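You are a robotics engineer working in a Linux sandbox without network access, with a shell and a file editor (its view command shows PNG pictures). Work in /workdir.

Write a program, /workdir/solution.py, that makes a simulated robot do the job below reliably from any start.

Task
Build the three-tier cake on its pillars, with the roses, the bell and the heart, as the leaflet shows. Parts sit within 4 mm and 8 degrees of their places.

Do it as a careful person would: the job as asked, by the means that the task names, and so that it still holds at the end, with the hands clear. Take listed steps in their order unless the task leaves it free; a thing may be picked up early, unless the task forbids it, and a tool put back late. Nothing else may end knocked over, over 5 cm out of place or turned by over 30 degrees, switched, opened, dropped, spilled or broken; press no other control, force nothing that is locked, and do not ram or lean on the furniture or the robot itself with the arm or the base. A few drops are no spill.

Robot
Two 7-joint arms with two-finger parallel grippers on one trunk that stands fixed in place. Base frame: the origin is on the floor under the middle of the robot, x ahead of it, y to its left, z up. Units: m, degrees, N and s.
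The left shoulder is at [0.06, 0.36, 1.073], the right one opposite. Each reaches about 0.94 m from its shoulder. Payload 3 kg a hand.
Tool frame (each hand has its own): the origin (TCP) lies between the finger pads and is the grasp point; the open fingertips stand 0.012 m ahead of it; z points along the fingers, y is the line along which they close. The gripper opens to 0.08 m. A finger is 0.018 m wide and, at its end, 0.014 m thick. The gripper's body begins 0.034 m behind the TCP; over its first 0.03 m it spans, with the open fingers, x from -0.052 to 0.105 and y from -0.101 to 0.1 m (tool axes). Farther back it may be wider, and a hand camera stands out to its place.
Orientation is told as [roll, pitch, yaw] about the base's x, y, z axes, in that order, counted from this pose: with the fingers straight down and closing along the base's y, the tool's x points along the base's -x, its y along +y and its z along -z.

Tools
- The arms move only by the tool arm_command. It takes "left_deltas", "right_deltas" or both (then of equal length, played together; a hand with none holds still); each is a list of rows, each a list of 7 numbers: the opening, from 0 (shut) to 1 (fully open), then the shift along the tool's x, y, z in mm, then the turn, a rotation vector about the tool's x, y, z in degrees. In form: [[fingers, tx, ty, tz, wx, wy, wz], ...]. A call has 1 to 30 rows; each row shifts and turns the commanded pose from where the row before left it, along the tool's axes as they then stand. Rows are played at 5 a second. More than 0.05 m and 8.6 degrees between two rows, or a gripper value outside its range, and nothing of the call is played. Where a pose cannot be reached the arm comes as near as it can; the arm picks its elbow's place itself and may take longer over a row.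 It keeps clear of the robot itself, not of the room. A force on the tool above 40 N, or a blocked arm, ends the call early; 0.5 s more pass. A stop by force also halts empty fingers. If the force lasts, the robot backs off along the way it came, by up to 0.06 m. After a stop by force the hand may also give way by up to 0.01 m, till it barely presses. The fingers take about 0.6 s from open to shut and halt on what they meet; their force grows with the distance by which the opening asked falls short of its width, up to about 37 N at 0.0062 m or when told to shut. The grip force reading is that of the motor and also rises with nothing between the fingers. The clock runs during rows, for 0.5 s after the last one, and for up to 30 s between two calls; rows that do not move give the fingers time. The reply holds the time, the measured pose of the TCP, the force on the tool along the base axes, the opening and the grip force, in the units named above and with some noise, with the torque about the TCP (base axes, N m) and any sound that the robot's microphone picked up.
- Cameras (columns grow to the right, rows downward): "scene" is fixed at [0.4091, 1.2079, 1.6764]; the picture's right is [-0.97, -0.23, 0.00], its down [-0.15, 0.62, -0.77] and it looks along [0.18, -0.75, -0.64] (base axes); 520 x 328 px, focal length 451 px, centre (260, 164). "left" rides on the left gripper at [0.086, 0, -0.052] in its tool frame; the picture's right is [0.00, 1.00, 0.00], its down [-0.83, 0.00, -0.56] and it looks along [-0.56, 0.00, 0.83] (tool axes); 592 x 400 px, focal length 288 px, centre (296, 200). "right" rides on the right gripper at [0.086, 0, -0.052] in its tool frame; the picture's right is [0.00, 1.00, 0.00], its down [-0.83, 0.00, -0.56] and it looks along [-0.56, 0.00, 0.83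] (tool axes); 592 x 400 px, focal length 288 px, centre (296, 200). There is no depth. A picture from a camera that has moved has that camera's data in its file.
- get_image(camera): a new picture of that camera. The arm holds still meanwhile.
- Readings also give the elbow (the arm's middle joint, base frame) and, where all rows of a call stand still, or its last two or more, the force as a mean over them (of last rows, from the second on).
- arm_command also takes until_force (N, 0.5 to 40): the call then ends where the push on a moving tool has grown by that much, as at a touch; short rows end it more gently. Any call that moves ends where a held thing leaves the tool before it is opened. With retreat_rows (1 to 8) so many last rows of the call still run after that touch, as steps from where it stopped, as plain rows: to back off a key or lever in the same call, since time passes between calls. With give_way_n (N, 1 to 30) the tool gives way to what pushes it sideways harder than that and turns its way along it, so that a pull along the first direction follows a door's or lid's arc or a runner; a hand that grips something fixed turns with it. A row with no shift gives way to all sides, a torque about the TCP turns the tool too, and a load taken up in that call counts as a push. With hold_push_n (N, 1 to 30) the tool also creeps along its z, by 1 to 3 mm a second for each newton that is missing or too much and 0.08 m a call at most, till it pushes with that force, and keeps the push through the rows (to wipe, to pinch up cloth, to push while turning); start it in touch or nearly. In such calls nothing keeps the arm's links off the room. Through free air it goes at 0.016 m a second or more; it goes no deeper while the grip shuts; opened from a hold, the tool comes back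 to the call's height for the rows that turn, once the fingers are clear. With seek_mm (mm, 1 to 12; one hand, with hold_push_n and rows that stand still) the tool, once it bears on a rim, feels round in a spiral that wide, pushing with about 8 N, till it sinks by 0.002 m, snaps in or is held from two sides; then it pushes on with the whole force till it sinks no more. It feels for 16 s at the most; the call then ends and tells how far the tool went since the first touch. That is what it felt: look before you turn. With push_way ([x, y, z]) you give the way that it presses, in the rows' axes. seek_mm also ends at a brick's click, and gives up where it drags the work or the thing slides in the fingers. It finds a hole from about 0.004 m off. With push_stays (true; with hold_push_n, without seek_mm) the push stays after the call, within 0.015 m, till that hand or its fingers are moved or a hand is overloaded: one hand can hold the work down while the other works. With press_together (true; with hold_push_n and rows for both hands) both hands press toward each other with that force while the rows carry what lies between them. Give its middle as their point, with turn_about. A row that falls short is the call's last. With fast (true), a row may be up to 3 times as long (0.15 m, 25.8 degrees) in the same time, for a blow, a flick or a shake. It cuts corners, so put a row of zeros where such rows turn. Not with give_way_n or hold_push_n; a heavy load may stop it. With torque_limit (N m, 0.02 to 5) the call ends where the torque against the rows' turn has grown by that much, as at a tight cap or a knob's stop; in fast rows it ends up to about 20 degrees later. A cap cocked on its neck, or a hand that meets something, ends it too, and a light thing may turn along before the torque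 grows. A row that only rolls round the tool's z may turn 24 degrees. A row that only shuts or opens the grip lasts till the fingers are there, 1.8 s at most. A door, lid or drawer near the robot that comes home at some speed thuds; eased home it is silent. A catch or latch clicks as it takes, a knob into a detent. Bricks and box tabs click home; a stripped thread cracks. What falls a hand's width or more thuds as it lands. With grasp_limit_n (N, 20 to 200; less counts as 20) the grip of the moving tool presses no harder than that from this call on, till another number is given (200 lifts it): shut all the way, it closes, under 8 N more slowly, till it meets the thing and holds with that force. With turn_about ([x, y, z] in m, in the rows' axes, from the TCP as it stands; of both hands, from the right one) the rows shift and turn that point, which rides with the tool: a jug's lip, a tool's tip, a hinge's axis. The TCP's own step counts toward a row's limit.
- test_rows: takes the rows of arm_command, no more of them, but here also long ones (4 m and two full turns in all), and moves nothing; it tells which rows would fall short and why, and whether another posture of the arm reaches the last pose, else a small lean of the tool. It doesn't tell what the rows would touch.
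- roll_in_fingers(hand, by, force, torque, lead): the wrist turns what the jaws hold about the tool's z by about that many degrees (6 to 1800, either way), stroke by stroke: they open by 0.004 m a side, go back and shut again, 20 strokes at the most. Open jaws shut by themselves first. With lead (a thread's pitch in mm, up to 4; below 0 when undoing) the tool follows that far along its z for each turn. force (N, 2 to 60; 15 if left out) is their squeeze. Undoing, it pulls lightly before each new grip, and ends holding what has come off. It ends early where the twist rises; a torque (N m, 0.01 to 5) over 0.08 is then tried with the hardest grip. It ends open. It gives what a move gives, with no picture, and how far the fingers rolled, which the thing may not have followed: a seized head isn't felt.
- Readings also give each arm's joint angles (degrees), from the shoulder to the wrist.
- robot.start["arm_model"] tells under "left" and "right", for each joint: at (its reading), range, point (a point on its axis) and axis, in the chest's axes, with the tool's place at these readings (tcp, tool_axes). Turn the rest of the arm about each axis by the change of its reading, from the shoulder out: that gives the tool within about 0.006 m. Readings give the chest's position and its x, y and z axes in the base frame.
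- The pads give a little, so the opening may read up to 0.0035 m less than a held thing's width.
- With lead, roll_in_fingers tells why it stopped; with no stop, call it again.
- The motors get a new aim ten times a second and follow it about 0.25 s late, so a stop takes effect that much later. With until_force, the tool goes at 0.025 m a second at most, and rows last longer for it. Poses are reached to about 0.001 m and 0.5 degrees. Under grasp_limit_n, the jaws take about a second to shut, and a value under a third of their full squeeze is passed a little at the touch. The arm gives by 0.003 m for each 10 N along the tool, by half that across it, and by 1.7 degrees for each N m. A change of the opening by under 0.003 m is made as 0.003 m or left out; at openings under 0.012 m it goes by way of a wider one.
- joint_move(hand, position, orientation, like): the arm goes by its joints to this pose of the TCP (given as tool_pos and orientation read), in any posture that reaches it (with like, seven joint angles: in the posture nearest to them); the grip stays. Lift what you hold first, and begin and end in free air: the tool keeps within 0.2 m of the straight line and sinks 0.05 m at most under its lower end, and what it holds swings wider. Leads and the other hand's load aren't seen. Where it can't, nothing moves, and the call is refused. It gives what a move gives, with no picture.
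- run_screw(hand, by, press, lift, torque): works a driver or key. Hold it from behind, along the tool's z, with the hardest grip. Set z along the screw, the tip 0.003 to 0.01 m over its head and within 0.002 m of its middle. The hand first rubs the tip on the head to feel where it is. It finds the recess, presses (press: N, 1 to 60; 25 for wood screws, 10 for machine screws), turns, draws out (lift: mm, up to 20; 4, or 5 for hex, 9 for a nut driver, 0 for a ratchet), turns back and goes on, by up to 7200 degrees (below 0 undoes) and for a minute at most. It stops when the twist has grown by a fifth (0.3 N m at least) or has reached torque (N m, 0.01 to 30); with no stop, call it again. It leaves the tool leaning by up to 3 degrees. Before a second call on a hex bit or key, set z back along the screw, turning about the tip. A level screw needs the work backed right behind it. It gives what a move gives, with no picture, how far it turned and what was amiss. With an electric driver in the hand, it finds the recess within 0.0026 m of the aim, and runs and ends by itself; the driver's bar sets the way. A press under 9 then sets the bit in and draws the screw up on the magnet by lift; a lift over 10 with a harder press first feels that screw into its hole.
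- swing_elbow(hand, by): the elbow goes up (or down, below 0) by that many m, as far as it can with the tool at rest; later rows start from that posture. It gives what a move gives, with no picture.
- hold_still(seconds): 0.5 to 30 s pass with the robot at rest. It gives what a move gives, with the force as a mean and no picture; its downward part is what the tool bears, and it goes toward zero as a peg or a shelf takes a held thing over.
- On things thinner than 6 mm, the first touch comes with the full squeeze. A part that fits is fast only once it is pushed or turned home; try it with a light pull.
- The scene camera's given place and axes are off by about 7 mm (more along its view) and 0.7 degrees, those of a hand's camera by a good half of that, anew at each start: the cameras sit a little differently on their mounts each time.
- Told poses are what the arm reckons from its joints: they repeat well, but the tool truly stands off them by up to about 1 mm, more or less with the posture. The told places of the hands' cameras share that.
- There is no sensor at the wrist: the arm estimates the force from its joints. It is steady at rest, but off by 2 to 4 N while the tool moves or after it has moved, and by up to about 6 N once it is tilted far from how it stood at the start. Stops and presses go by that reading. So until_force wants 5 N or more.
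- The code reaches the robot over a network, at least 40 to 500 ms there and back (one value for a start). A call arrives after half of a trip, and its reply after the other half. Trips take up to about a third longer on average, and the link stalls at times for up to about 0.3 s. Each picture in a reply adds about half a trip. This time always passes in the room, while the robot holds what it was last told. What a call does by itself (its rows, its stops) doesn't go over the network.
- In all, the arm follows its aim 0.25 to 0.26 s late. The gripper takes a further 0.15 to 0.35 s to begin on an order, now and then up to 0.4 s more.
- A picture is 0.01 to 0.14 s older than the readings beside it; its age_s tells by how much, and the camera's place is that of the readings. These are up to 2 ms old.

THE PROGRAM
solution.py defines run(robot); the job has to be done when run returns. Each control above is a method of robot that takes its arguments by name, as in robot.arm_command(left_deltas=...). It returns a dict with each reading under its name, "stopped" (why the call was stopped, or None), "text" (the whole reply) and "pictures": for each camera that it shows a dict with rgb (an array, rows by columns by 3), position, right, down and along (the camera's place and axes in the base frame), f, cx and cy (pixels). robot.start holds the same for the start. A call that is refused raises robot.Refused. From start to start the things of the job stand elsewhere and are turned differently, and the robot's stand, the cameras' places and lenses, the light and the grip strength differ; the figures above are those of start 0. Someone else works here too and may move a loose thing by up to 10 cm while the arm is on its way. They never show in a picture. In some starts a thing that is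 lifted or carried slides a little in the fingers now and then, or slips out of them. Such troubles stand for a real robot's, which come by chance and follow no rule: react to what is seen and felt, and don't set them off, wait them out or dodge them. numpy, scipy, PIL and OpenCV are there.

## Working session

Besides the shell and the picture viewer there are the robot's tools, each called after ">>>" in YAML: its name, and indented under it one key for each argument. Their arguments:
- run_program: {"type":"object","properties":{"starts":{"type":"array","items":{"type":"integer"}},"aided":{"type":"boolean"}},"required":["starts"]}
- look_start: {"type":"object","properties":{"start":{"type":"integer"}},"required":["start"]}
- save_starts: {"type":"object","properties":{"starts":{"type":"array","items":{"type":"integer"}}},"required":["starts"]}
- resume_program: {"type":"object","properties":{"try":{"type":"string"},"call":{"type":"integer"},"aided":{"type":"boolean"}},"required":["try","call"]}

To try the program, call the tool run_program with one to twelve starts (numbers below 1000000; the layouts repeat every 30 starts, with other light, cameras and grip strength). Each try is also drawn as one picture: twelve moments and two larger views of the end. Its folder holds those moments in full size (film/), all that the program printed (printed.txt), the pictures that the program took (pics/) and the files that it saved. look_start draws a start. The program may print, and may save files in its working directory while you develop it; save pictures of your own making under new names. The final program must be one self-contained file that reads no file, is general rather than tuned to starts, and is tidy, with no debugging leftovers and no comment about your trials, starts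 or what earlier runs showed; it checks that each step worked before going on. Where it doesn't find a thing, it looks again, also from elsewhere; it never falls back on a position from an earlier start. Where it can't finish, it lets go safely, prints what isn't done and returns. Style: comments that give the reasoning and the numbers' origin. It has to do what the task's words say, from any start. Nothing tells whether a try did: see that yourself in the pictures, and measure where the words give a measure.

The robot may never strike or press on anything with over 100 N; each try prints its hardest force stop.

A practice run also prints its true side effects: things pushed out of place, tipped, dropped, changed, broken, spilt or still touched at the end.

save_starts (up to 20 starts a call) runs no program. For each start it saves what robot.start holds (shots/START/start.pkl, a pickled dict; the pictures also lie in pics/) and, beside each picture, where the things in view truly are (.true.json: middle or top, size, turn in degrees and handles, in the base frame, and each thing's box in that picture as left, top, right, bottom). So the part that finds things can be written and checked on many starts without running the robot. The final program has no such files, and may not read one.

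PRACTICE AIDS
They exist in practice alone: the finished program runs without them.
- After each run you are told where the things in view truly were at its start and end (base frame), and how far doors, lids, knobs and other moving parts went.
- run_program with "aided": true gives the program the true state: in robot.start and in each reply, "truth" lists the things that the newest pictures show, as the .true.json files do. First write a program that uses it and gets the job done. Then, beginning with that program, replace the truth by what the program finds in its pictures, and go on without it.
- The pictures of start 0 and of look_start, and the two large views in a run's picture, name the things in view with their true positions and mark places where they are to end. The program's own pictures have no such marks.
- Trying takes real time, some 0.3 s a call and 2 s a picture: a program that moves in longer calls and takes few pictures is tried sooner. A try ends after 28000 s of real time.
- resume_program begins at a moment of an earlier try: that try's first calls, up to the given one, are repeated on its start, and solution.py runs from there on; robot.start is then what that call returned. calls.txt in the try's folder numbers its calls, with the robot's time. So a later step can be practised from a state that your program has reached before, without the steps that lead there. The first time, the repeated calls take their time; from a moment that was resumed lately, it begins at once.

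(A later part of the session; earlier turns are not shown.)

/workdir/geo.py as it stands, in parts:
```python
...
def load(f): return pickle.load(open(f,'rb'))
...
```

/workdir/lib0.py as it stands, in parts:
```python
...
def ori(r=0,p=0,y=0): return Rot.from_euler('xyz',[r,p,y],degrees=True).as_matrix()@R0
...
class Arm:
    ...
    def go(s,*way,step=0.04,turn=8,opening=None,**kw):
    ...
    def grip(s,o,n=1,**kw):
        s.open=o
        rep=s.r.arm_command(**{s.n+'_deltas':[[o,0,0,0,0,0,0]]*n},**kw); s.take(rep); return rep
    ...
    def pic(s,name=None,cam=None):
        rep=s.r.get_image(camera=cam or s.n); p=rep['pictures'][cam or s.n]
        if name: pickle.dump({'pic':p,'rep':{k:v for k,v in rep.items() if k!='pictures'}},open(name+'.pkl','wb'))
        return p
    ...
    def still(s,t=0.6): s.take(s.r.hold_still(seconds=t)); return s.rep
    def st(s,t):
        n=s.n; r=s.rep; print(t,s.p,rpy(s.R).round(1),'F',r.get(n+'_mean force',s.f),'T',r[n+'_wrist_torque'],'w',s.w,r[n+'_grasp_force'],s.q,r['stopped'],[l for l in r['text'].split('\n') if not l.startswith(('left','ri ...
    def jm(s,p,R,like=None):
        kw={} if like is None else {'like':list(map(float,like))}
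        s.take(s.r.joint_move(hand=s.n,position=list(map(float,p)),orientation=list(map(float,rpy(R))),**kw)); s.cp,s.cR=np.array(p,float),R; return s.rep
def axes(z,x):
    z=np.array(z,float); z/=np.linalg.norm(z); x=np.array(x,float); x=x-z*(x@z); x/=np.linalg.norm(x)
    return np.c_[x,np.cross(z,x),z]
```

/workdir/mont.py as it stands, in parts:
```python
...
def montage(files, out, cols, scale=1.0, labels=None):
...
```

```bash
cd /workdir; ls; cat lib0.py; cat geo.py; cat kin.py; cat pm.py; cat mont.py; ls runs
```

```text
cl0.npy
geo.py
kin.py
lib0.py
main.py
mont.py
pics
pm.py
runs
shots
solution.py
start0
t1.py
t2.py
t3.py
v
import numpy as np, cv2, pickle, json
from scipy.spatial.transform import Rotation as Rot
R0=np.diag([-1.,1.,-1.])
def ori(r=0,p=0,y=0): return Rot.from_euler('xyz',[r,p,y],degrees=True).as_matrix()@R0
def rpy(R): return Rot.from_matrix(R@R0).as_euler('xyz',degrees=True)
CAM_P=np.array([0.086,0,-0.052])
class Arm:
    def __init__(s,robot,name):
        s.r=robot; s.n=name; s.take(robot.start); s.cp,s.cR=s.p,s.R; s.open=min(1,robot.start[name+'_width']/0.08)
    def take(s,rep):
        s.rep=rep; s.p=np.array(rep[s.n+'_tool_pos']); s.R=ori(*rep[s.n+'_orientation'])
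        s.f=np.array(rep[s.n+'_force']); s.w=rep[s.n+'_width']; s.q=rep[s.n+'_joint angles']
    def rows(s,way,step=0.04,turn=8,opening=None):
        o=s.open if opening is None else opening
        p,R=s.cp,s.cR; out=[]
        for P,Q in way:
            P=np.array(P,float); Q=R if Q is None else Q
            rv=Rot.from_matrix(R.T@Q).as_rotvec(degrees=True)
            n=int(max(1,np.ceil(np.linalg.norm(P-p)/step),np.ceil(np.linalg.norm(rv)/turn)))
            d=(P-p)/n; dR=Rot.from_rotvec(rv/n,degrees=True).as_matrix()
            for i in range(n):
                out.append([float(o),*map(float,R.T@d*1000),*map(float,rv/n)]); R=R@dR
            p=P
        return out
    def go(s,*way,step=0.04,turn=8,opening=None,**kw):
        rows=s.rows(way,step,turn,opening)
        if opening is not None: s.open=opening
        for i in range(0,len(rows),30):
            rep=s.r.arm_command(**{s.n+'_deltas':rows[i:i+30]},**kw); s.take(rep)
            if rep['stopped']: print('STOP',rep['stopped'][:90]); s.cp,s.cR=s.p,s.R; break
        else:
            s.cp=np.array(way[-1][0],float); s.cR=way[-1][1]
        return rep
    def grip(s,o,n=1,**kw):
        s.open=o
        rep=s.r.arm_command(**{s.n+'_deltas':[[o,0,0,0,0,0,0]]*n},**kw); s.take(rep); return rep
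    def test(s,*way):
        rows=s.rows(way,0.3,60)
        return s.r.test_rows(**{s.n+'_deltas':rows})
    def pic(s,name=None,cam=None):
        rep=s.r.get_image(camera=cam or s.n); p=rep['pictures'][cam or s.n]
        if name: pickle.dump({'pic':p,'rep':{k:v for k,v in rep.items() if k!='pictures'}},open(name+'.pkl','wb'))
        return p
    def cam_to(s,c,R,**kw):
        return s.go((np.array(c)-R@CAM_P,R),**kw)
    def still(s,t=0.6): s.take(s.r.hold_still(seconds=t)); return s.rep
    def st(s,t):
        n=s.n; r=s.rep; print(t,s.p,rpy(s.R).round(1),'F',r.get(n+'_mean force',s.f),'T',r[n+'_wrist_torque'],'w',s.w,r[n+'_grasp_force'],s.q,r['stopped'],[l for l in r['text'].split('\n') if not l.startswith(('left','right','chest','clock'))])
    def jm(s,p,R,like=None):
        kw={} if like is None else {'like':list(map(float,like))}
        s.take(s.r.joint_move(hand=s.n,position=list(map(float,p)),orientation=list(map(float,rpy(R))),**kw)); s.cp,s.cR=np.array(p,float),R; return s.rep
def axes(z,x):
    z=np.array(z,float); z/=np.linalg.norm(z); x=np.array(x,float); x=x-z*(x@z); x/=np.linalg.norm(x)
    return np.c_[x,np.cross(z,x),z]
import numpy as np, cv2, pickle
from scipy.spatial.transform import Rotation as Rot
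from scipy.optimize import least_squares
from lib0 import ori
def load(f): return pickle.load(open(f,'rb'))
def camR(p):
    M=np.array([p['right'],p['down'],p['along']],float).T
    u,s,vt=np.linalg.svd(M); return u@vt
def pose(p,c=np.zeros(6)):
    R=camR(p); return np.array(p['position'])+R@c[:3], R@Rot.from_rotvec(c[3:6]).as_matrix()
OFF=0.5
def proj(p,X,c=np.zeros(6)):
    t,R=pose(p,c); x=(np.atleast_2d(X)-t)@R
    f=p['f']*(1+(c[6] if len(c)>6 else 0))
    return x[:,:2]/x[:,2:]*f+[p['cx']-OFF,p['cy']-OFF]
def back(p,uv,z,c=np.zeros(6)):
    t,R=pose(p,c); uv=np.atleast_2d(uv).astype(float)
    f=p['f']*(1+(c[6] if len(c)>6 else 0))
    d=np.c_[(uv-[p['cx']-OFF,p['cy']-OFF])/f,np.ones(len(uv))]@R.T
    return t+d*((z-t[2])/d[:,2])[:,None]
def holes(rgb):
    g=cv2.cvtColor(rgb,cv2.COLOR_RGB2GRAY).astype(np.float32)
    bg=cv2.morphologyEx(cv2.GaussianBlur(g,(0,0),1),cv2.MORPH_CLOSE,cv2.getStructuringElement(cv2.MORPH_ELLIPSE,(31,31)))
    m=((g<0.62*bg)&(bg>110)).astype(np.uint8)
    n,lab,st,cen=cv2.connectedComponentsWithStats(m)
    out=[]
    for i in range(1,n):
        x,y,w,h,a=st[i]
        if a<5 or a>900 or a<0.55*w*h or x<5 or y<5 or x+w>rgb.shape[1]-5 or y+h>rgb.shape[0]-5: continue
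        sl=np.s_[y-5:y+h+5,x-5:x+w+5]; mm=(lab[sl]==i).astype(np.uint8)
        ring=cv2.dilate(mm,np.ones((9,9)))-cv2.dilate(mm,np.ones((5,5)))>0
        v=g[sl][ring]; col=rgb[sl][ring].mean(0)
        if v.std()>0.08*v.mean() or col[2]>0.92*col[0] or col[1]<0.8*col[0]: continue
        hi=np.median(v); lo=np.percentile(g[sl][mm>0],40)
        wgt=np.clip(((hi-g[sl])/(hi-lo)-0.2)/0.6,0,1)*cv2.dilate(mm,np.ones((3,3)))
        yy,xx=np.mgrid[sl]; out.append([(wgt*xx).sum()/wgt.sum(),(wgt*yy).sum()/wgt.sum(),wgt.sum()])
    return np.array(out).reshape(-1,3)
def ortho(p,c,origin,ex,ey,w,h,res,grid=0.01,maj=5):
    """picture resampled on the plane origin+u*ex+v*ey, u in w, v in h (top row = h[1])"""
    us=np.arange(w[0],w[1],res); vs=np.arange(h[1],h[0],-res)
    U,V=np.meshgrid(us,vs); X=np.array(origin)+U[...,None]*np.array(ex)+V[...,None]*np.array(ey)
    uv=proj(p,X.reshape(-1,3),c).reshape(*U.shape,2).astype(np.float32)
    im=cv2.remap(p['rgb'][...,::-1].copy(),uv[...,0],uv[...,1],cv2.INTER_CUBIC)
    if grid:
        ov=im.copy()
        for k in range(int(np.ceil(w[0]/grid)),int(w[1]/grid)+1):
            x=int(round((k*grid-w[0])/res)); cv2.line(ov,(x,0),(x,im.shape[0]),(0,255,0) if k%maj else (0,0,255),1)
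        for k in range(int(np.ceil(h[0]/grid)),int(h[1]/grid)+1):
            y=int(round((h[1]-k*grid)/res)); cv2.line(ov,(0,y),(im.shape[1],y),(0,255,0) if k%maj else (0,0,255),1)
        im=cv2.addWeighted(im,0.75,ov,0.25,0)
        for k in range(int(np.ceil(w[0]/grid)),int(w[1]/grid)+1):
            if k%maj==0: cv2.putText(im,f'{k*grid*1000:.0f}',(int((k*grid-w[0])/res),im.shape[0]-3),0,0.4,(0,255,255),1)
        for k in range(int(np.ceil(h[0]/grid)),int(h[1]/grid)+1):
            if k%maj==0: cv2.putText(im,f'{k*grid*1000:.0f}',(0,int((h[1]-k*grid)/res)),0,0.4,(0,255,255),1)
    return im
import numpy as np,pickle
from scipy.spatial.transform import Rotation as Rot
from scipy.optimize import least_squares
from lib0 import ori,axes
M=pickle.load(open('shots/0/start.pkl','rb'))['arm_model']
CH=np.array([0,0,1.073])
def fk(n,q,pts=False):
    m=M[n]; R=np.eye(3); t=np.zeros(3); P=[]
    for a,p,qi,q0 in zip(m['axis'],m['point'],q,m['at']):
        a=np.array(a);p=np.array(p); P.append(R@p+t+CH)
        Q=Rot.from_rotvec(a/np.linalg.norm(a)*(qi-q0),degrees=True).as_matrix()
        t=t+R@(p-Q@p); R=R@Q
    A=np.array(m['tool_axes']).T
    if pts: return P
    return R@m['tcp']+t+CH,R@A
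def ik(n,p,R,q0,w=1e-4,center=0):
    lo,hi=np.array(M[n]['range']).T
    def f(q):
        a,B=fk(n,q); return np.r_[(a-p)*10,Rot.from_matrix(B.T@R).as_rotvec(),w*(q-q0)/57,center*((q-(lo+hi)/2)/((hi-lo)/2))**4]
    r=least_squares(f,np.clip(q0,lo+1,hi-1),bounds=(lo,hi)); return r.x,np.linalg.norm(r.fun[:6])
def sols(n,p,R,k=25):
    lo,hi=np.array(M[n]['range']).T; out=[]; rng=np.random.default_rng(0)
    for i in range(k):
        q,e=ik(n,np.array(p),R,lo+(hi-lo)*rng.uniform(0.15,0.85,7),0,0.01)
        if e<3e-3 and not any(np.abs(q-o).max()<12 for o in out): out.append(q)
    for q in sorted(out,key=lambda q:-min((q-lo).min(),(hi-q).min())):
        P=fk(n,q,True); print('   ',q.round().astype(int).tolist(),'margin',round(min((q-lo).min(),(hi-q).min())),'elbow',P[3].round(2),'wrist',P[4].round(2))
if __name__=='__main__':
    for s in (1,-1):
        for name,p,z,x in [('pinch',[0.52,0.55,0.776],[1,0,0],[0,s,0]),('mid',[0.65,0.2,0.87],[1,0,0],[0,s,0]),('top',[0.73,0.255,0.95],[0,-1,0],[s,0,0])]:
            print(name,s); sols('left',p,axes(z,x),14)
import sys,pickle,cv2
from mont import montage
def load(f): return pickle.load(open(f,'rb'))['pic']
if __name__=='__main__':
    out,cols,sc,d=sys.argv[1],int(sys.argv[2]),float(sys.argv[3]),sys.argv[4]
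    montage([load(f'{d}/{n}.pkl')['rgb'][::-1,::-1,::-1].copy() for n in sys.argv[5:]],out,cols,sc,sys.argv[5:])
import sys, cv2, numpy as np
def montage(files, out, cols, scale=1.0, labels=None):
    ims=[cv2.imread(f) if isinstance(f,str) else f for f in files]
    ims=[cv2.resize(i,None,fx=scale,fy=scale,interpolation=cv2.INTER_CUBIC if scale>1 else cv2.INTER_AREA) for i in ims]
    h=max(i.shape[0] for i in ims); w=max(i.shape[1] for i in ims)
    rows=(len(ims)+cols-1)//cols
    M=np.zeros((rows*h,cols*w,3),np.uint8)
    for k,i in enumerate(ims):
        r,c=divmod(k,cols); M[r*h:r*h+i.shape[0],c*w:c*w+i.shape[1]]=i
        if labels: cv2.putText(M,str(labels[k]),(c*w+3,r*h+14),0,0.5,(0,255,255),1)
    cv2.imwrite(out,M)
if __name__=='__main__':
    montage(sys.argv[4:],sys.argv[1],int(sys.argv[2]),float(sys.argv[3]),[f.split('/')[-1][:-4] for f in sys.argv[4:]])
003_start0
004_start0
005_start0
006_start0
007_start1
008_start0
009_start2
009_start3
009_start4
009_start5
009_start6
009_start7
```

View /workdir/start0/pics/000_scene.png

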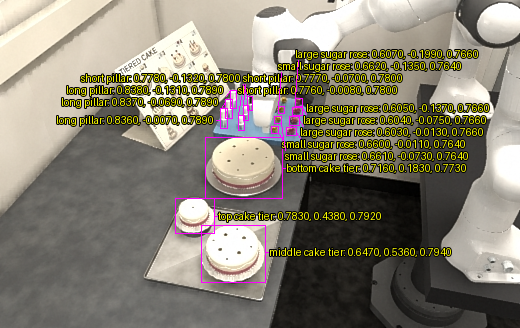

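```bash
cd /workdir; ls v runs/004_start0 runs/006_start0 runs/008_start0; cat main.py; python3 pm.py v/a.png 3 0.8 runs/004_start0 m0 t0 m1 m2 m3 m4
```

```text
runs/004_start0:
b0.pkl
b1.pkl
b2.pkl
calls.txt
film
film.png
m0.pkl
m1.pkl
m2.pkl
m3.pkl
m4.pkl
pics
printed.txt
r0.pkl
r1.pkl
r2.pkl
r3.pkl
r4.pkl
r5.pkl
r6.pkl
r7.pkl
solution.py
t0.pkl
x.pkl

runs/006_start0:
calls.txt
f0.pkl
f1.pkl
f2.pkl
film
film.png
p0.pkl
p1.pkl
p2.pkl
pics
printed.txt
q0.pkl
q1.pkl
q2.pkl
solution.py

runs/008_start0:
bell0.pkl
bell1.pkl
bell2.pkl
bell3.pkl
bell4.pkl
c0.pkl
c1.pkl
c2.pkl
calls.txt
film
film.png
heart0.pkl
heart1.pkl
heart2.pkl
heart3.pkl
heart4.pkl
long0.pkl
long1.pkl
long2.pkl
long3.pkl
long4.pkl
pics
printed.txt
rose0.pkl
rose1.pkl
rose2.pkl
rose3.pkl
rose4.pkl
short0.pkl
short1.pkl
short2.pkl
short3.pkl
short4.pkl
small0.pkl
small1.pkl
small2.pkl
small3.pkl
small4.pkl
solution.py

v:
003.png
006.png
a.png
b.png
c.png
def run(robot):
    L=Arm(robot,'left'); R=Arm(robot,'right')
    last={'T':robot.start['truth']}
    def watch(A,tag,held=None):
        T=A.rep['truth']
        if len(T)!=len(last['T']): print('len',len(T))
        mv=[(i,t['name'][:9],(1000*(np.array(t['centre'])-o['centre'])).round().tolist(),t['yaw']-o['yaw']) for i,(t,o) in enumerate(zip(T,last['T'])) if i!=held and np.linalg.norm(np.array(t['centre'])-o['centre'])>0.003]
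        if mv: print('MOVED',tag,A.rep['clock'],len(mv),mv[:3])
        last['T']=T
        return T
    T=last['T']
    for i in (0,1,2):
        for z in (0.95,0.87):
            c=np.array(last['T'][i]['centre']); d=c[:2]-[0.06,0.36]; n=np.linalg.norm(d); xy=c[:2]-d/n*max(0,n-0.77)
            L.go(([*xy,z],ori())); watch(L,f'tier{i} {z}')
        L.go(([*xy,0.95],ori()))
    L.go(([0.5,0.45,1.0],ori())); watch(L,'away')
    for i,z,op in [(11,0.777,0.6),(12,0.776,0.5),(13,0.80,0.5),(7,0.777,0.6)]:
        for zz in (0.95,0.87,0.87):
            t=last['T'][i]; c=t['centre']; Y=ori(0,0,t['yaw']+90)
            R.go(([c[0],c[1],zz],Y),opening=op); watch(R,f'over{i} {zz}')
        R.go(([c[0],c[1],z],Y),until_force=8); watch(R,f'at{i}')
        R.grip(0,1,grasp_limit_n=20); log=[]
        for P in ([c[0],c[1],z+0.04],[c[0],c[1],0.90],[0.6,0.0,0.92],[0.6,-0.2,0.92],[c[0],c[1],0.90],[c[0],c[1],z+0.04]):
            R.go((P,Y),step=0.02); R.pic() if False else None
            t=watch(R,'carry',i)[i]; log.append(((1000*(np.array(t['centre'])-R.p)).round().astype(int).tolist(),t['tilt'],R.w))
        a=np.array([l[0] for l in log])
        print('carry',i,log if np.ptp(a,axis=0).max()>1 or np.ptp([l[1] for l in log])>1 else log[0])
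        R.go(([c[0],c[1],z],Y),until_force=6,step=0.005); R.grip(op); R.go(([c[0],c[1],0.88],Y)); watch(R,'back',i)
```

View /workdir/v/a.png

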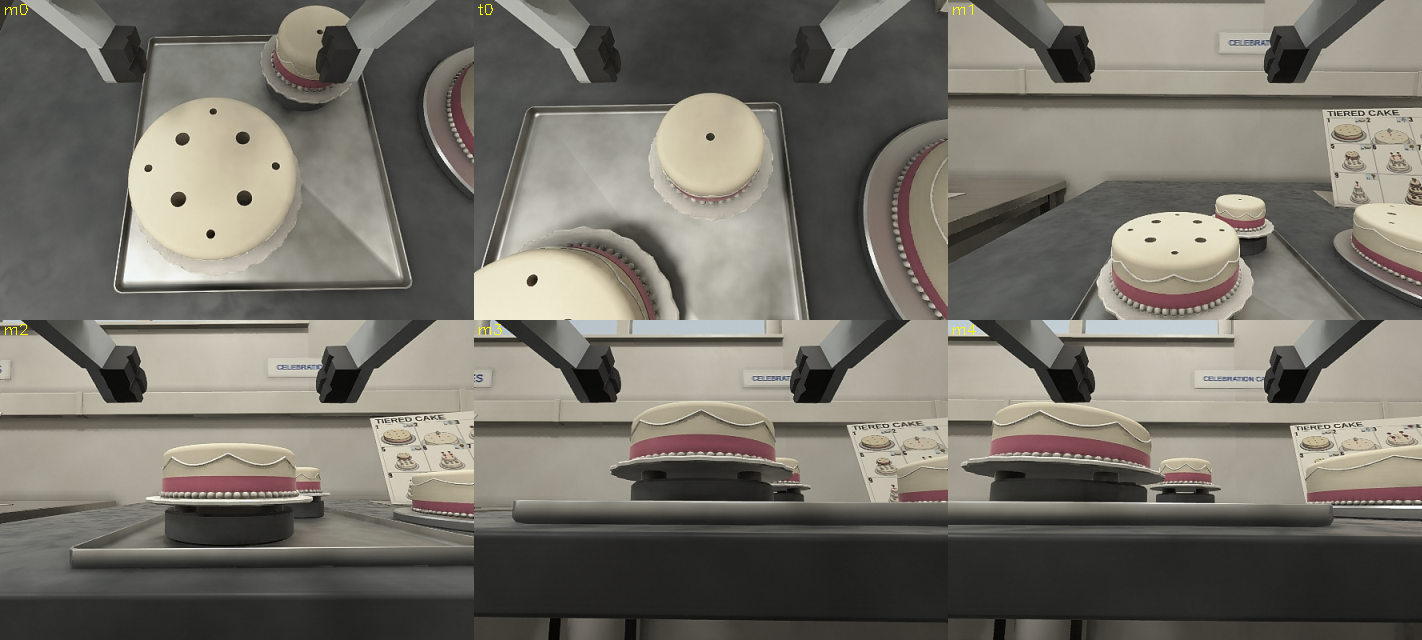

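```bash
cd /workdir; python3 - <<'E'
import json,glob
t=json.load(open(glob.glob('shots/0/pics/*scene.true.json')[0]))
print(json.dumps(t)[:1500])
E
cat > main.py <<'E'
def lev(yaw,pitch=0):
    y,p=np.radians([yaw,pitch])
    return axes([np.cos(y)*np.cos(p),np.sin(y)*np.cos(p),-np.sin(p)],[np.sin(y),-np.cos(y),0])
def tr(A,name):
    t=[t for t in A.rep['truth'] if t['name'].startswith(name)][0]
    return np.array(t['centre']),t['yaw'],t.get('tilt')
def run(robot):
    L=Arm(robot,'left'); R=Arm(robot,'right')
    c,yaw,_=tr(L,'middle'); print(c,yaw)
    a=np.radians(yaw+90); ex=np.array([np.cos(a),np.sin(a),0]); ey=np.array([-np.sin(a),np.cos(a),0])
    g=c-0.0917*ex-0.135*ey; Y=ori(0,0,yaw+180)
    L.go(([g[0],g[1],0.87],Y),opening=0.3); L.go(([g[0],g[1],0.757],Y),step=0.02,until_force=8); L.grip(0,1); L.st('wall')
    L.go(([g[0]-0.04,g[1],0.757],Y),step=0.01); L.grip(0.3); L.go(([g[0]-0.04,g[1],0.9],Y))
    c,yaw,_=tr(L,'middle'); print(c,yaw)
    ay=15; d=np.array([np.cos(np.radians(ay)),np.sin(np.radians(ay)),0])
    P=c-d*(0.078-0.011+0.012); P[2]=0.7755
    L.jm(P-d*0.06+[0,0,0.12],lev(ay,8),like=[50,84,-46,145,-150,100,-30]); L.st('jm')
    L.go((P-d*0.04+[0,0,0.002],lev(ay,8)),opening=0.125,step=0.02); L.st('pre'); L.pic('p0')
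    L.go((P+[0,0,0.002],lev(ay,8)),step=0.005,until_force=6); L.st('in'); L.pic('p1'); print(tr(L,'middle'))
    L.go((P+[0,0,0.001],lev(ay,0)),turn=2,opening=0.08);L.st('level'); print(tr(L,'middle'))
    L.grip(0,1); L.st('shut'); print(tr(L,'middle')); L.pic('p2')
    L.go((P+[0,0,0.03],lev(ay,0)),step=0.005); L.still(1); L.st('up'); print(tr(L,'middle')); L.pic('p3')
    L.still(10); print(tr(L,'middle'))
    L.go((P+[0,0,0.13],lev(ay,0)),step=0.02);print(tr(L,'middle'))
    L.go((P+[0,-0.2,0.13],lev(ay,0)),step=0.02); L.st('far'); print(tr(L,'middle'));  L.pic('p4')
    L.go((P+[0,0,0.13],lev(ay,0)),step=0.02);print(tr(L,'middle'))
    L.go((P+[0,0,0.02],lev(ay,0)),step=0.02);L.go((P+[0,0,0.002],lev(ay,0)),step=0.004);print(tr(L,'middle'))
    L.grip(0.1); L.go((P-d*0.04+[0,0,0.002],lev(ay,8)),step=0.005);print(tr(L,'middle'))
E
cat lib0.py main.py > solution.py
```

```text
{"time_s": 0.0, "things": [{"name": "bottom cake tier", "centre": [0.716, 0.183, 0.773], "size": [0.24, 0.24, 0.067], "yaw": -87.0, "tilt": 0, "foot_top_z": [0.74, 0.807], "box": [205, 137, 282, 198]}, {"name": "middle cake tier", "centre": [0.647, 0.536, 0.794], "size": [0.156, 0.156, 0.053], "yaw": -89.0, "tilt": 0, "foot_top_z": [0.768, 0.821], "box": [201, 225, 265, 282]}, {"name": "top cake tier", "centre": [0.783, 0.438, 0.792], "size": [0.106, 0.106, 0.049], "yaw": -89.0, "tilt": 0, "foot_top_z": [0.768, 0.817], "box": [175, 198, 214, 233]}, {"name": "large sugar rose", "centre": [0.603, -0.013, 0.766], "size": [0.031, 0.031, 0.043], "yaw": -89.0, "tilt": 2, "foot_top_z": [0.743, 0.788], "box": [286, 127, 296, 135]}, {"name": "small sugar rose", "centre": [0.66, -0.011, 0.764], "size": [0.023, 0.023, 0.04], "yaw": -89.0, "tilt": 0, "foot_top_z": [0.744, 0.784], "box": [271, 126, 278, 133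]}, {"name": "short pillar", "centre": [0.776, -0.008, 0.78], "size": [0.017, 0.017, 0.072], "yaw": -89.0, "tilt": 0, "foot_top_z": [0.744, 0.816], "box": [238, 115, 244, 130]}, {"name": "long pillar", "centre": [0.836, -0.007, 0.789], "size": [0.02, 0.02, 0.091], "yaw": -89.0, "tilt": 0, "foot_top_z": [0.744, 0.835], "box": [220, 108, 227, 128]}, {"name": "large sugar rose", "centre": [0.604, -0.075, 0.766], "size": [0.031, 0.031, 0.043], "yaw": -89.0, "tilt": 2, "foot_top_z": [0.743, 0.788], "box": [289, 116, 299, 125]}, {"name": "small sugar rose", "centre": [0.661, -0.073, 0.764], "
```

>>> run_program:
  starts: [0]
  aided: true

```text
start 0: the program ran to its end; ended at 59 s after 26 calls; force stops 0; side effects: tc middle broken; picture: runs/010_start0/film.png
truly, at the start (base frame, m): bottom cake tier middle [0.716, 0.183, 0.773], turned -87.0 degrees; middle cake tier middle [0.647, 0.536, 0.794], turned -89.0 degrees; top cake tier middle [0.783, 0.438, 0.792], turned -89.0 degrees; large sugar rose middle [0.603, -0.013, 0.766], turned -89.0 degrees; small sugar rose middle [0.66, -0.011, 0.764], turned -89.0 degrees; short pillar middle [0.776, -0.008, 0.78], turned -89.0 degrees; long pillar middle [0.836, -0.007, 0.789], turned -89.0 degrees; large sugar rose middle [0.604, -0.075, 0.766], turned -89.0 degrees; small sugar rose middle [0.661, -0.073, 0.764], turned -89.0 degrees; short pillar middle [0.777, -0.07, 0.78], turned -89.0 degrees; long pillar middle [0.837, -0.069, 0.789], turned -89.0 degrees; large sugar rose middle [0.605, -0.137, 0.766], turned -89.0 degrees; small sugar rose middle [0.662, -0.135, 0.764], turned -89.0 degrees; short pillar middle [0.778, -0.132, 0.78], turned -89.0 degrees; long pillar middle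 [0.838, -0.131, 0.789], turned -89.0 degrees; large sugar rose middle [0.607, -0.199, 0.766], turned -89.0 degrees
truly, at the end (base frame, m): bottom cake tier middle [0.716, 0.183, 0.773], turned -87.0 degrees; middle cake tier middle [0.613, 0.535, 0.792], turned -90.0 degrees; top cake tier middle [0.749, 0.436, 0.792], turned -90.0 degrees; large sugar rose middle [0.603, -0.013, 0.766], turned -89.0 degrees; small sugar rose middle [0.66, -0.011, 0.764], turned -89.0 degrees; short pillar middle [0.776, -0.008, 0.78], turned -89.0 degrees; long pillar middle [0.836, -0.007, 0.789], turned -89.0 degrees; large sugar rose middle [0.604, -0.075, 0.766], turned -89.0 degrees; small sugar rose middle [0.661, -0.073, 0.764], turned -89.0 degrees; short pillar middle [0.777, -0.07, 0.78], turned -89.0 degrees; long pillar middle [0.837, -0.069, 0.789], turned -89.0 degrees; large sugar rose middle [0.605, -0.137, 0.766], turned -89.0 degrees; small sugar rose middle [0.662, -0.135, 0.764], turned -89.0 degrees; short pillar middle [0.778, -0.132, 0.78], turned -89.0 degrees; long pillar middle [0.838, -0.131, 0.789], turned -89.0 degrees; large sugar rose middle [0.607, -0.199, 0.766], turned -89.0 degrees
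[0.647 0.536 0.794] -89.0
wall [0.5578 0.3995 0.7577] [ 0.1  0.  91.1] F [-0.99, -0.76, 0.86] T [0.28, 0.02, 0.36] w 0.0026 37.3 [1.6, 29.0, -4.8, 134.8, 8.1, 16.6, 80.6] None []
[0.612 0.534 0.794] -90.0
jm [0.478  0.4983 0.8957] [-82.    0.  105.2] F [-0.7  0.8 -1.9] T [0.06, -0.17, -0.06] w 0.0237 0.0 [90.2, 79.7, -63.6, 162.9, -156.0, 57.6, -15.6] None []
pre [0.4967 0.5031 0.7772] [-82.1   0.  104.8] F [-1.7  0.   0. ] T [-0.06, 0.15, 0.06] w 0.0092 0.2 [75.3, 84.0, -47.7, 149.2, -141.1, 64.2, -24.6] None []
in [0.5355 0.5134 0.7774] [-82.    0.  104.8] F [-2.2  0.6 -0.7] T [0.09, -0.04, 0.01] w 0.0092 0.0 [71.3, 85.8, -51.4, 143.5, -145.3, 62.2, -24.5] None []
(array([0.612, 0.534, 0.794]), -90.0, 0)
level [0.5338 0.5131 0.7784] [-8.970e+01  1.000e-01  1.051e+02] F [-4.   1.3  4.5] T [0.03, 0.22, -0.36] w 0.0067 0.1 [68.6, 85.0, -48.0, 142.6, -135.4, 68.4, -30.5] None []
(array([0.614, 0.535, 0.794]), -90.0, 0)
shut [0.5345 0.5131 0.7762] [-8.960e+01  1.000e-01  1.051e+02] F [-3.06, 1.54, 2.33] T [0.03, 0.23, -0.28] w 0.0019 36.5 [68.4, 85.1, -47.8, 142.3, -135.3, 68.5, -30.6] None []
(array([0.614, 0.535, 0.792]), -90.0, 2)
up [0.5349 0.5134 0.8055] [-9.000e+01  1.000e-01  1.051e+02] F [0.46, 0.27, -3.47] T [-0.01, 0.24, -0.08] w 0.0019 36.9 [70.4, 82.9, -51.1, 145.4, -138.1, 67.7, -29.4] None []
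(array([0.615, 0.536, 0.82 ]), -90.0, 2)
(array([0.615, 0.536, 0.82 ]), -90.0, 2)
(array([0.615, 0.536, 0.92 ]), -90.0, 2)
far [0.535  0.3133 0.9047] [-9.000e+01  1.000e-01  1.051e+02] F [-1.5  1.9 -3.9] T [0.06, 0.13, -0.28] w 0.0019 37.3 [107.1, 68.6, -70.2, 150.6, -129.9, 37.7, -50.4] None []
(array([0.615, 0.336, 0.919]), -90.0, 2)
(array([0.616, 0.535, 0.92 ]), -90.0, 2)
(array([0.616, 0.536, 0.793]), -90.0, 2)
(array([0.613, 0.535, 0.792]), -90.0, 0)
```

```bash
cd /workdir; python3 - <<'E'
import pickle,cv2,numpy as np
from mont import montage
ims=[cv2.rotate(pickle.load(open(f'runs/010_start0/p{i}.pkl','rb'))['pic']['rgb'][...,::-1].copy(),cv2.ROTATE_90_CLOCKWISE) for i in range(5)]
montage(ims,'v/a.png',5,0.9)
E
cat runs/010_start0/calls.txt | cut -c1-150; ls runs/010_start0/film
```

```text
1 3.1 s arm_command
2 8.3 s arm_command
3 9.7 s arm_command
4 11.4 s arm_command
5 12.7 s arm_command
6 14.3 s arm_command
7 19.6 s joint_move
8 21.5 s arm_command
9 21.8 s get_image
10 24.4 s arm_command
11 24.7 s get_image
12 26.4 s arm_command
13 27.8 s arm_command
14 28.1 s get_image
15 30.3 s arm_command
16 32.1 s hold_still
17 32.3 s get_image
18 43.2 s hold_still
19 45.0 s arm_command
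20 47.7 s arm_command
21 47.9 s get_image
22 50.8 s arm_command
23 52.8 s arm_command
24 54.5 s arm_command
25 55.8 s arm_command
26 58.4 s arm_command
00_0s.png
01_8s.png
02_14s.png
03_14s.png
04_20s.png
05_25s.png
06_30s.png
07_43s.png
08_51s.png
09_51s.png
10_56s.png
11_59s.png
```

View /workdir/v/a.png

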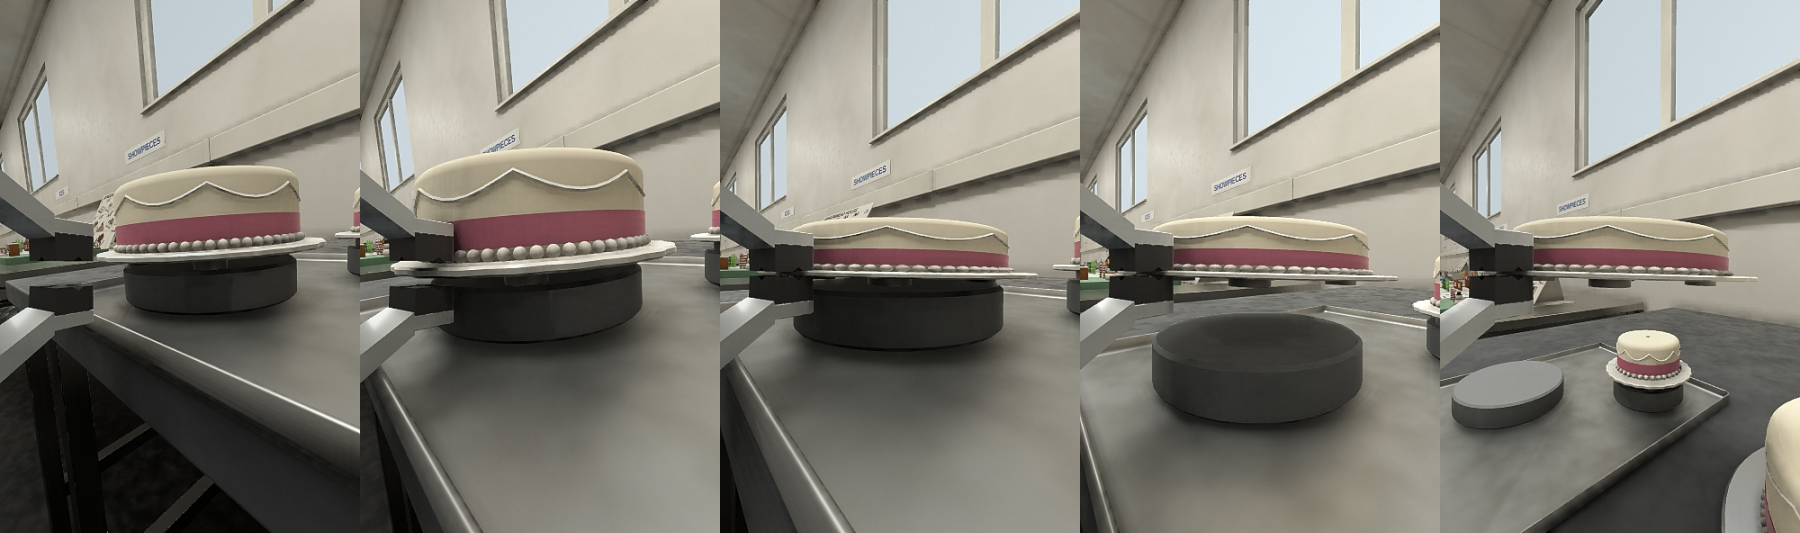

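View /workdir/runs/010_start0/film.png

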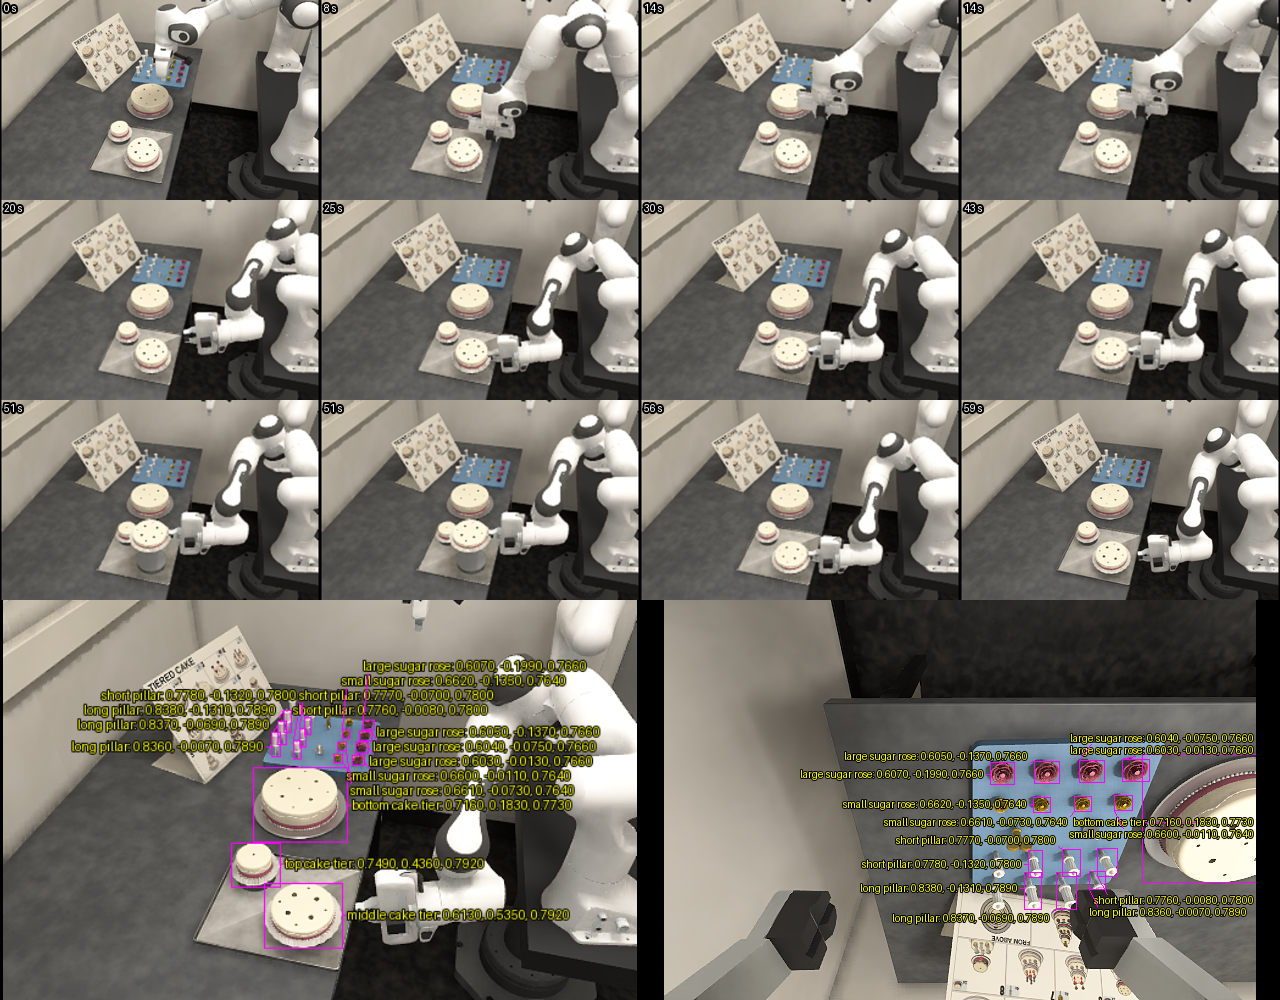

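```bash
cd /workdir; cat >> lib0.py <<'E'
def lev(yaw,pitch=0):
    y,p=np.radians([yaw,pitch])
    return axes([np.cos(y)*np.cos(p),np.sin(y)*np.cos(p),-np.sin(p)],[np.sin(y),-np.cos(y),0])
def tr(A,name,k=0):
    t=[t for t in A.rep['truth'] if t['name'].startswith(name)][k]
    return np.array(t['centre']),t['yaw'],t.get('tilt'),t['size'][2]
E
cat > main.py <<'E'
def run(robot):
    L=Arm(robot,'left'); R=Arm(robot,'right')
    ay=15; d=np.array([np.cos(np.radians(ay)),np.sin(np.radians(ay)),0])
    for ov,lim in [(5,20),(5,25),(5,30),(5,200),(8,20),(8,200),(10,20),(10,200)]:
        c=tr(L,'middle')[0]
        P=c-d*(0.078-ov/1000+0.012); P[2]=0.7755
        L.go((P+[0,0,0.001],lev(ay,6)),step=0.01,opening=0.125)
        L.grip(0,1,grasp_limit_n=lim); L.still(0.5); print(ov,lim,L.w,L.rep['left_grasp_force'],tr(L,'middle'))
        if tr(L,'middle')[3]<0.052: L.pic('b'); return
        L.go((P+[0,0,0.015],lev(ay,0)),step=0.005,turn=2); L.still(1); print('   up',L.w,L.rep['left_grasp_force'],tr(L,'middle'),L.f)
        if tr(L,'middle')[3]<0.052: L.pic('b'); return
        L.go((P+[0,0,0.001],lev(ay,4)),step=0.005,turn=2); L.grip(0.125)
E
cat lib0.py main.py > solution.py
```

```text
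(no output)
```

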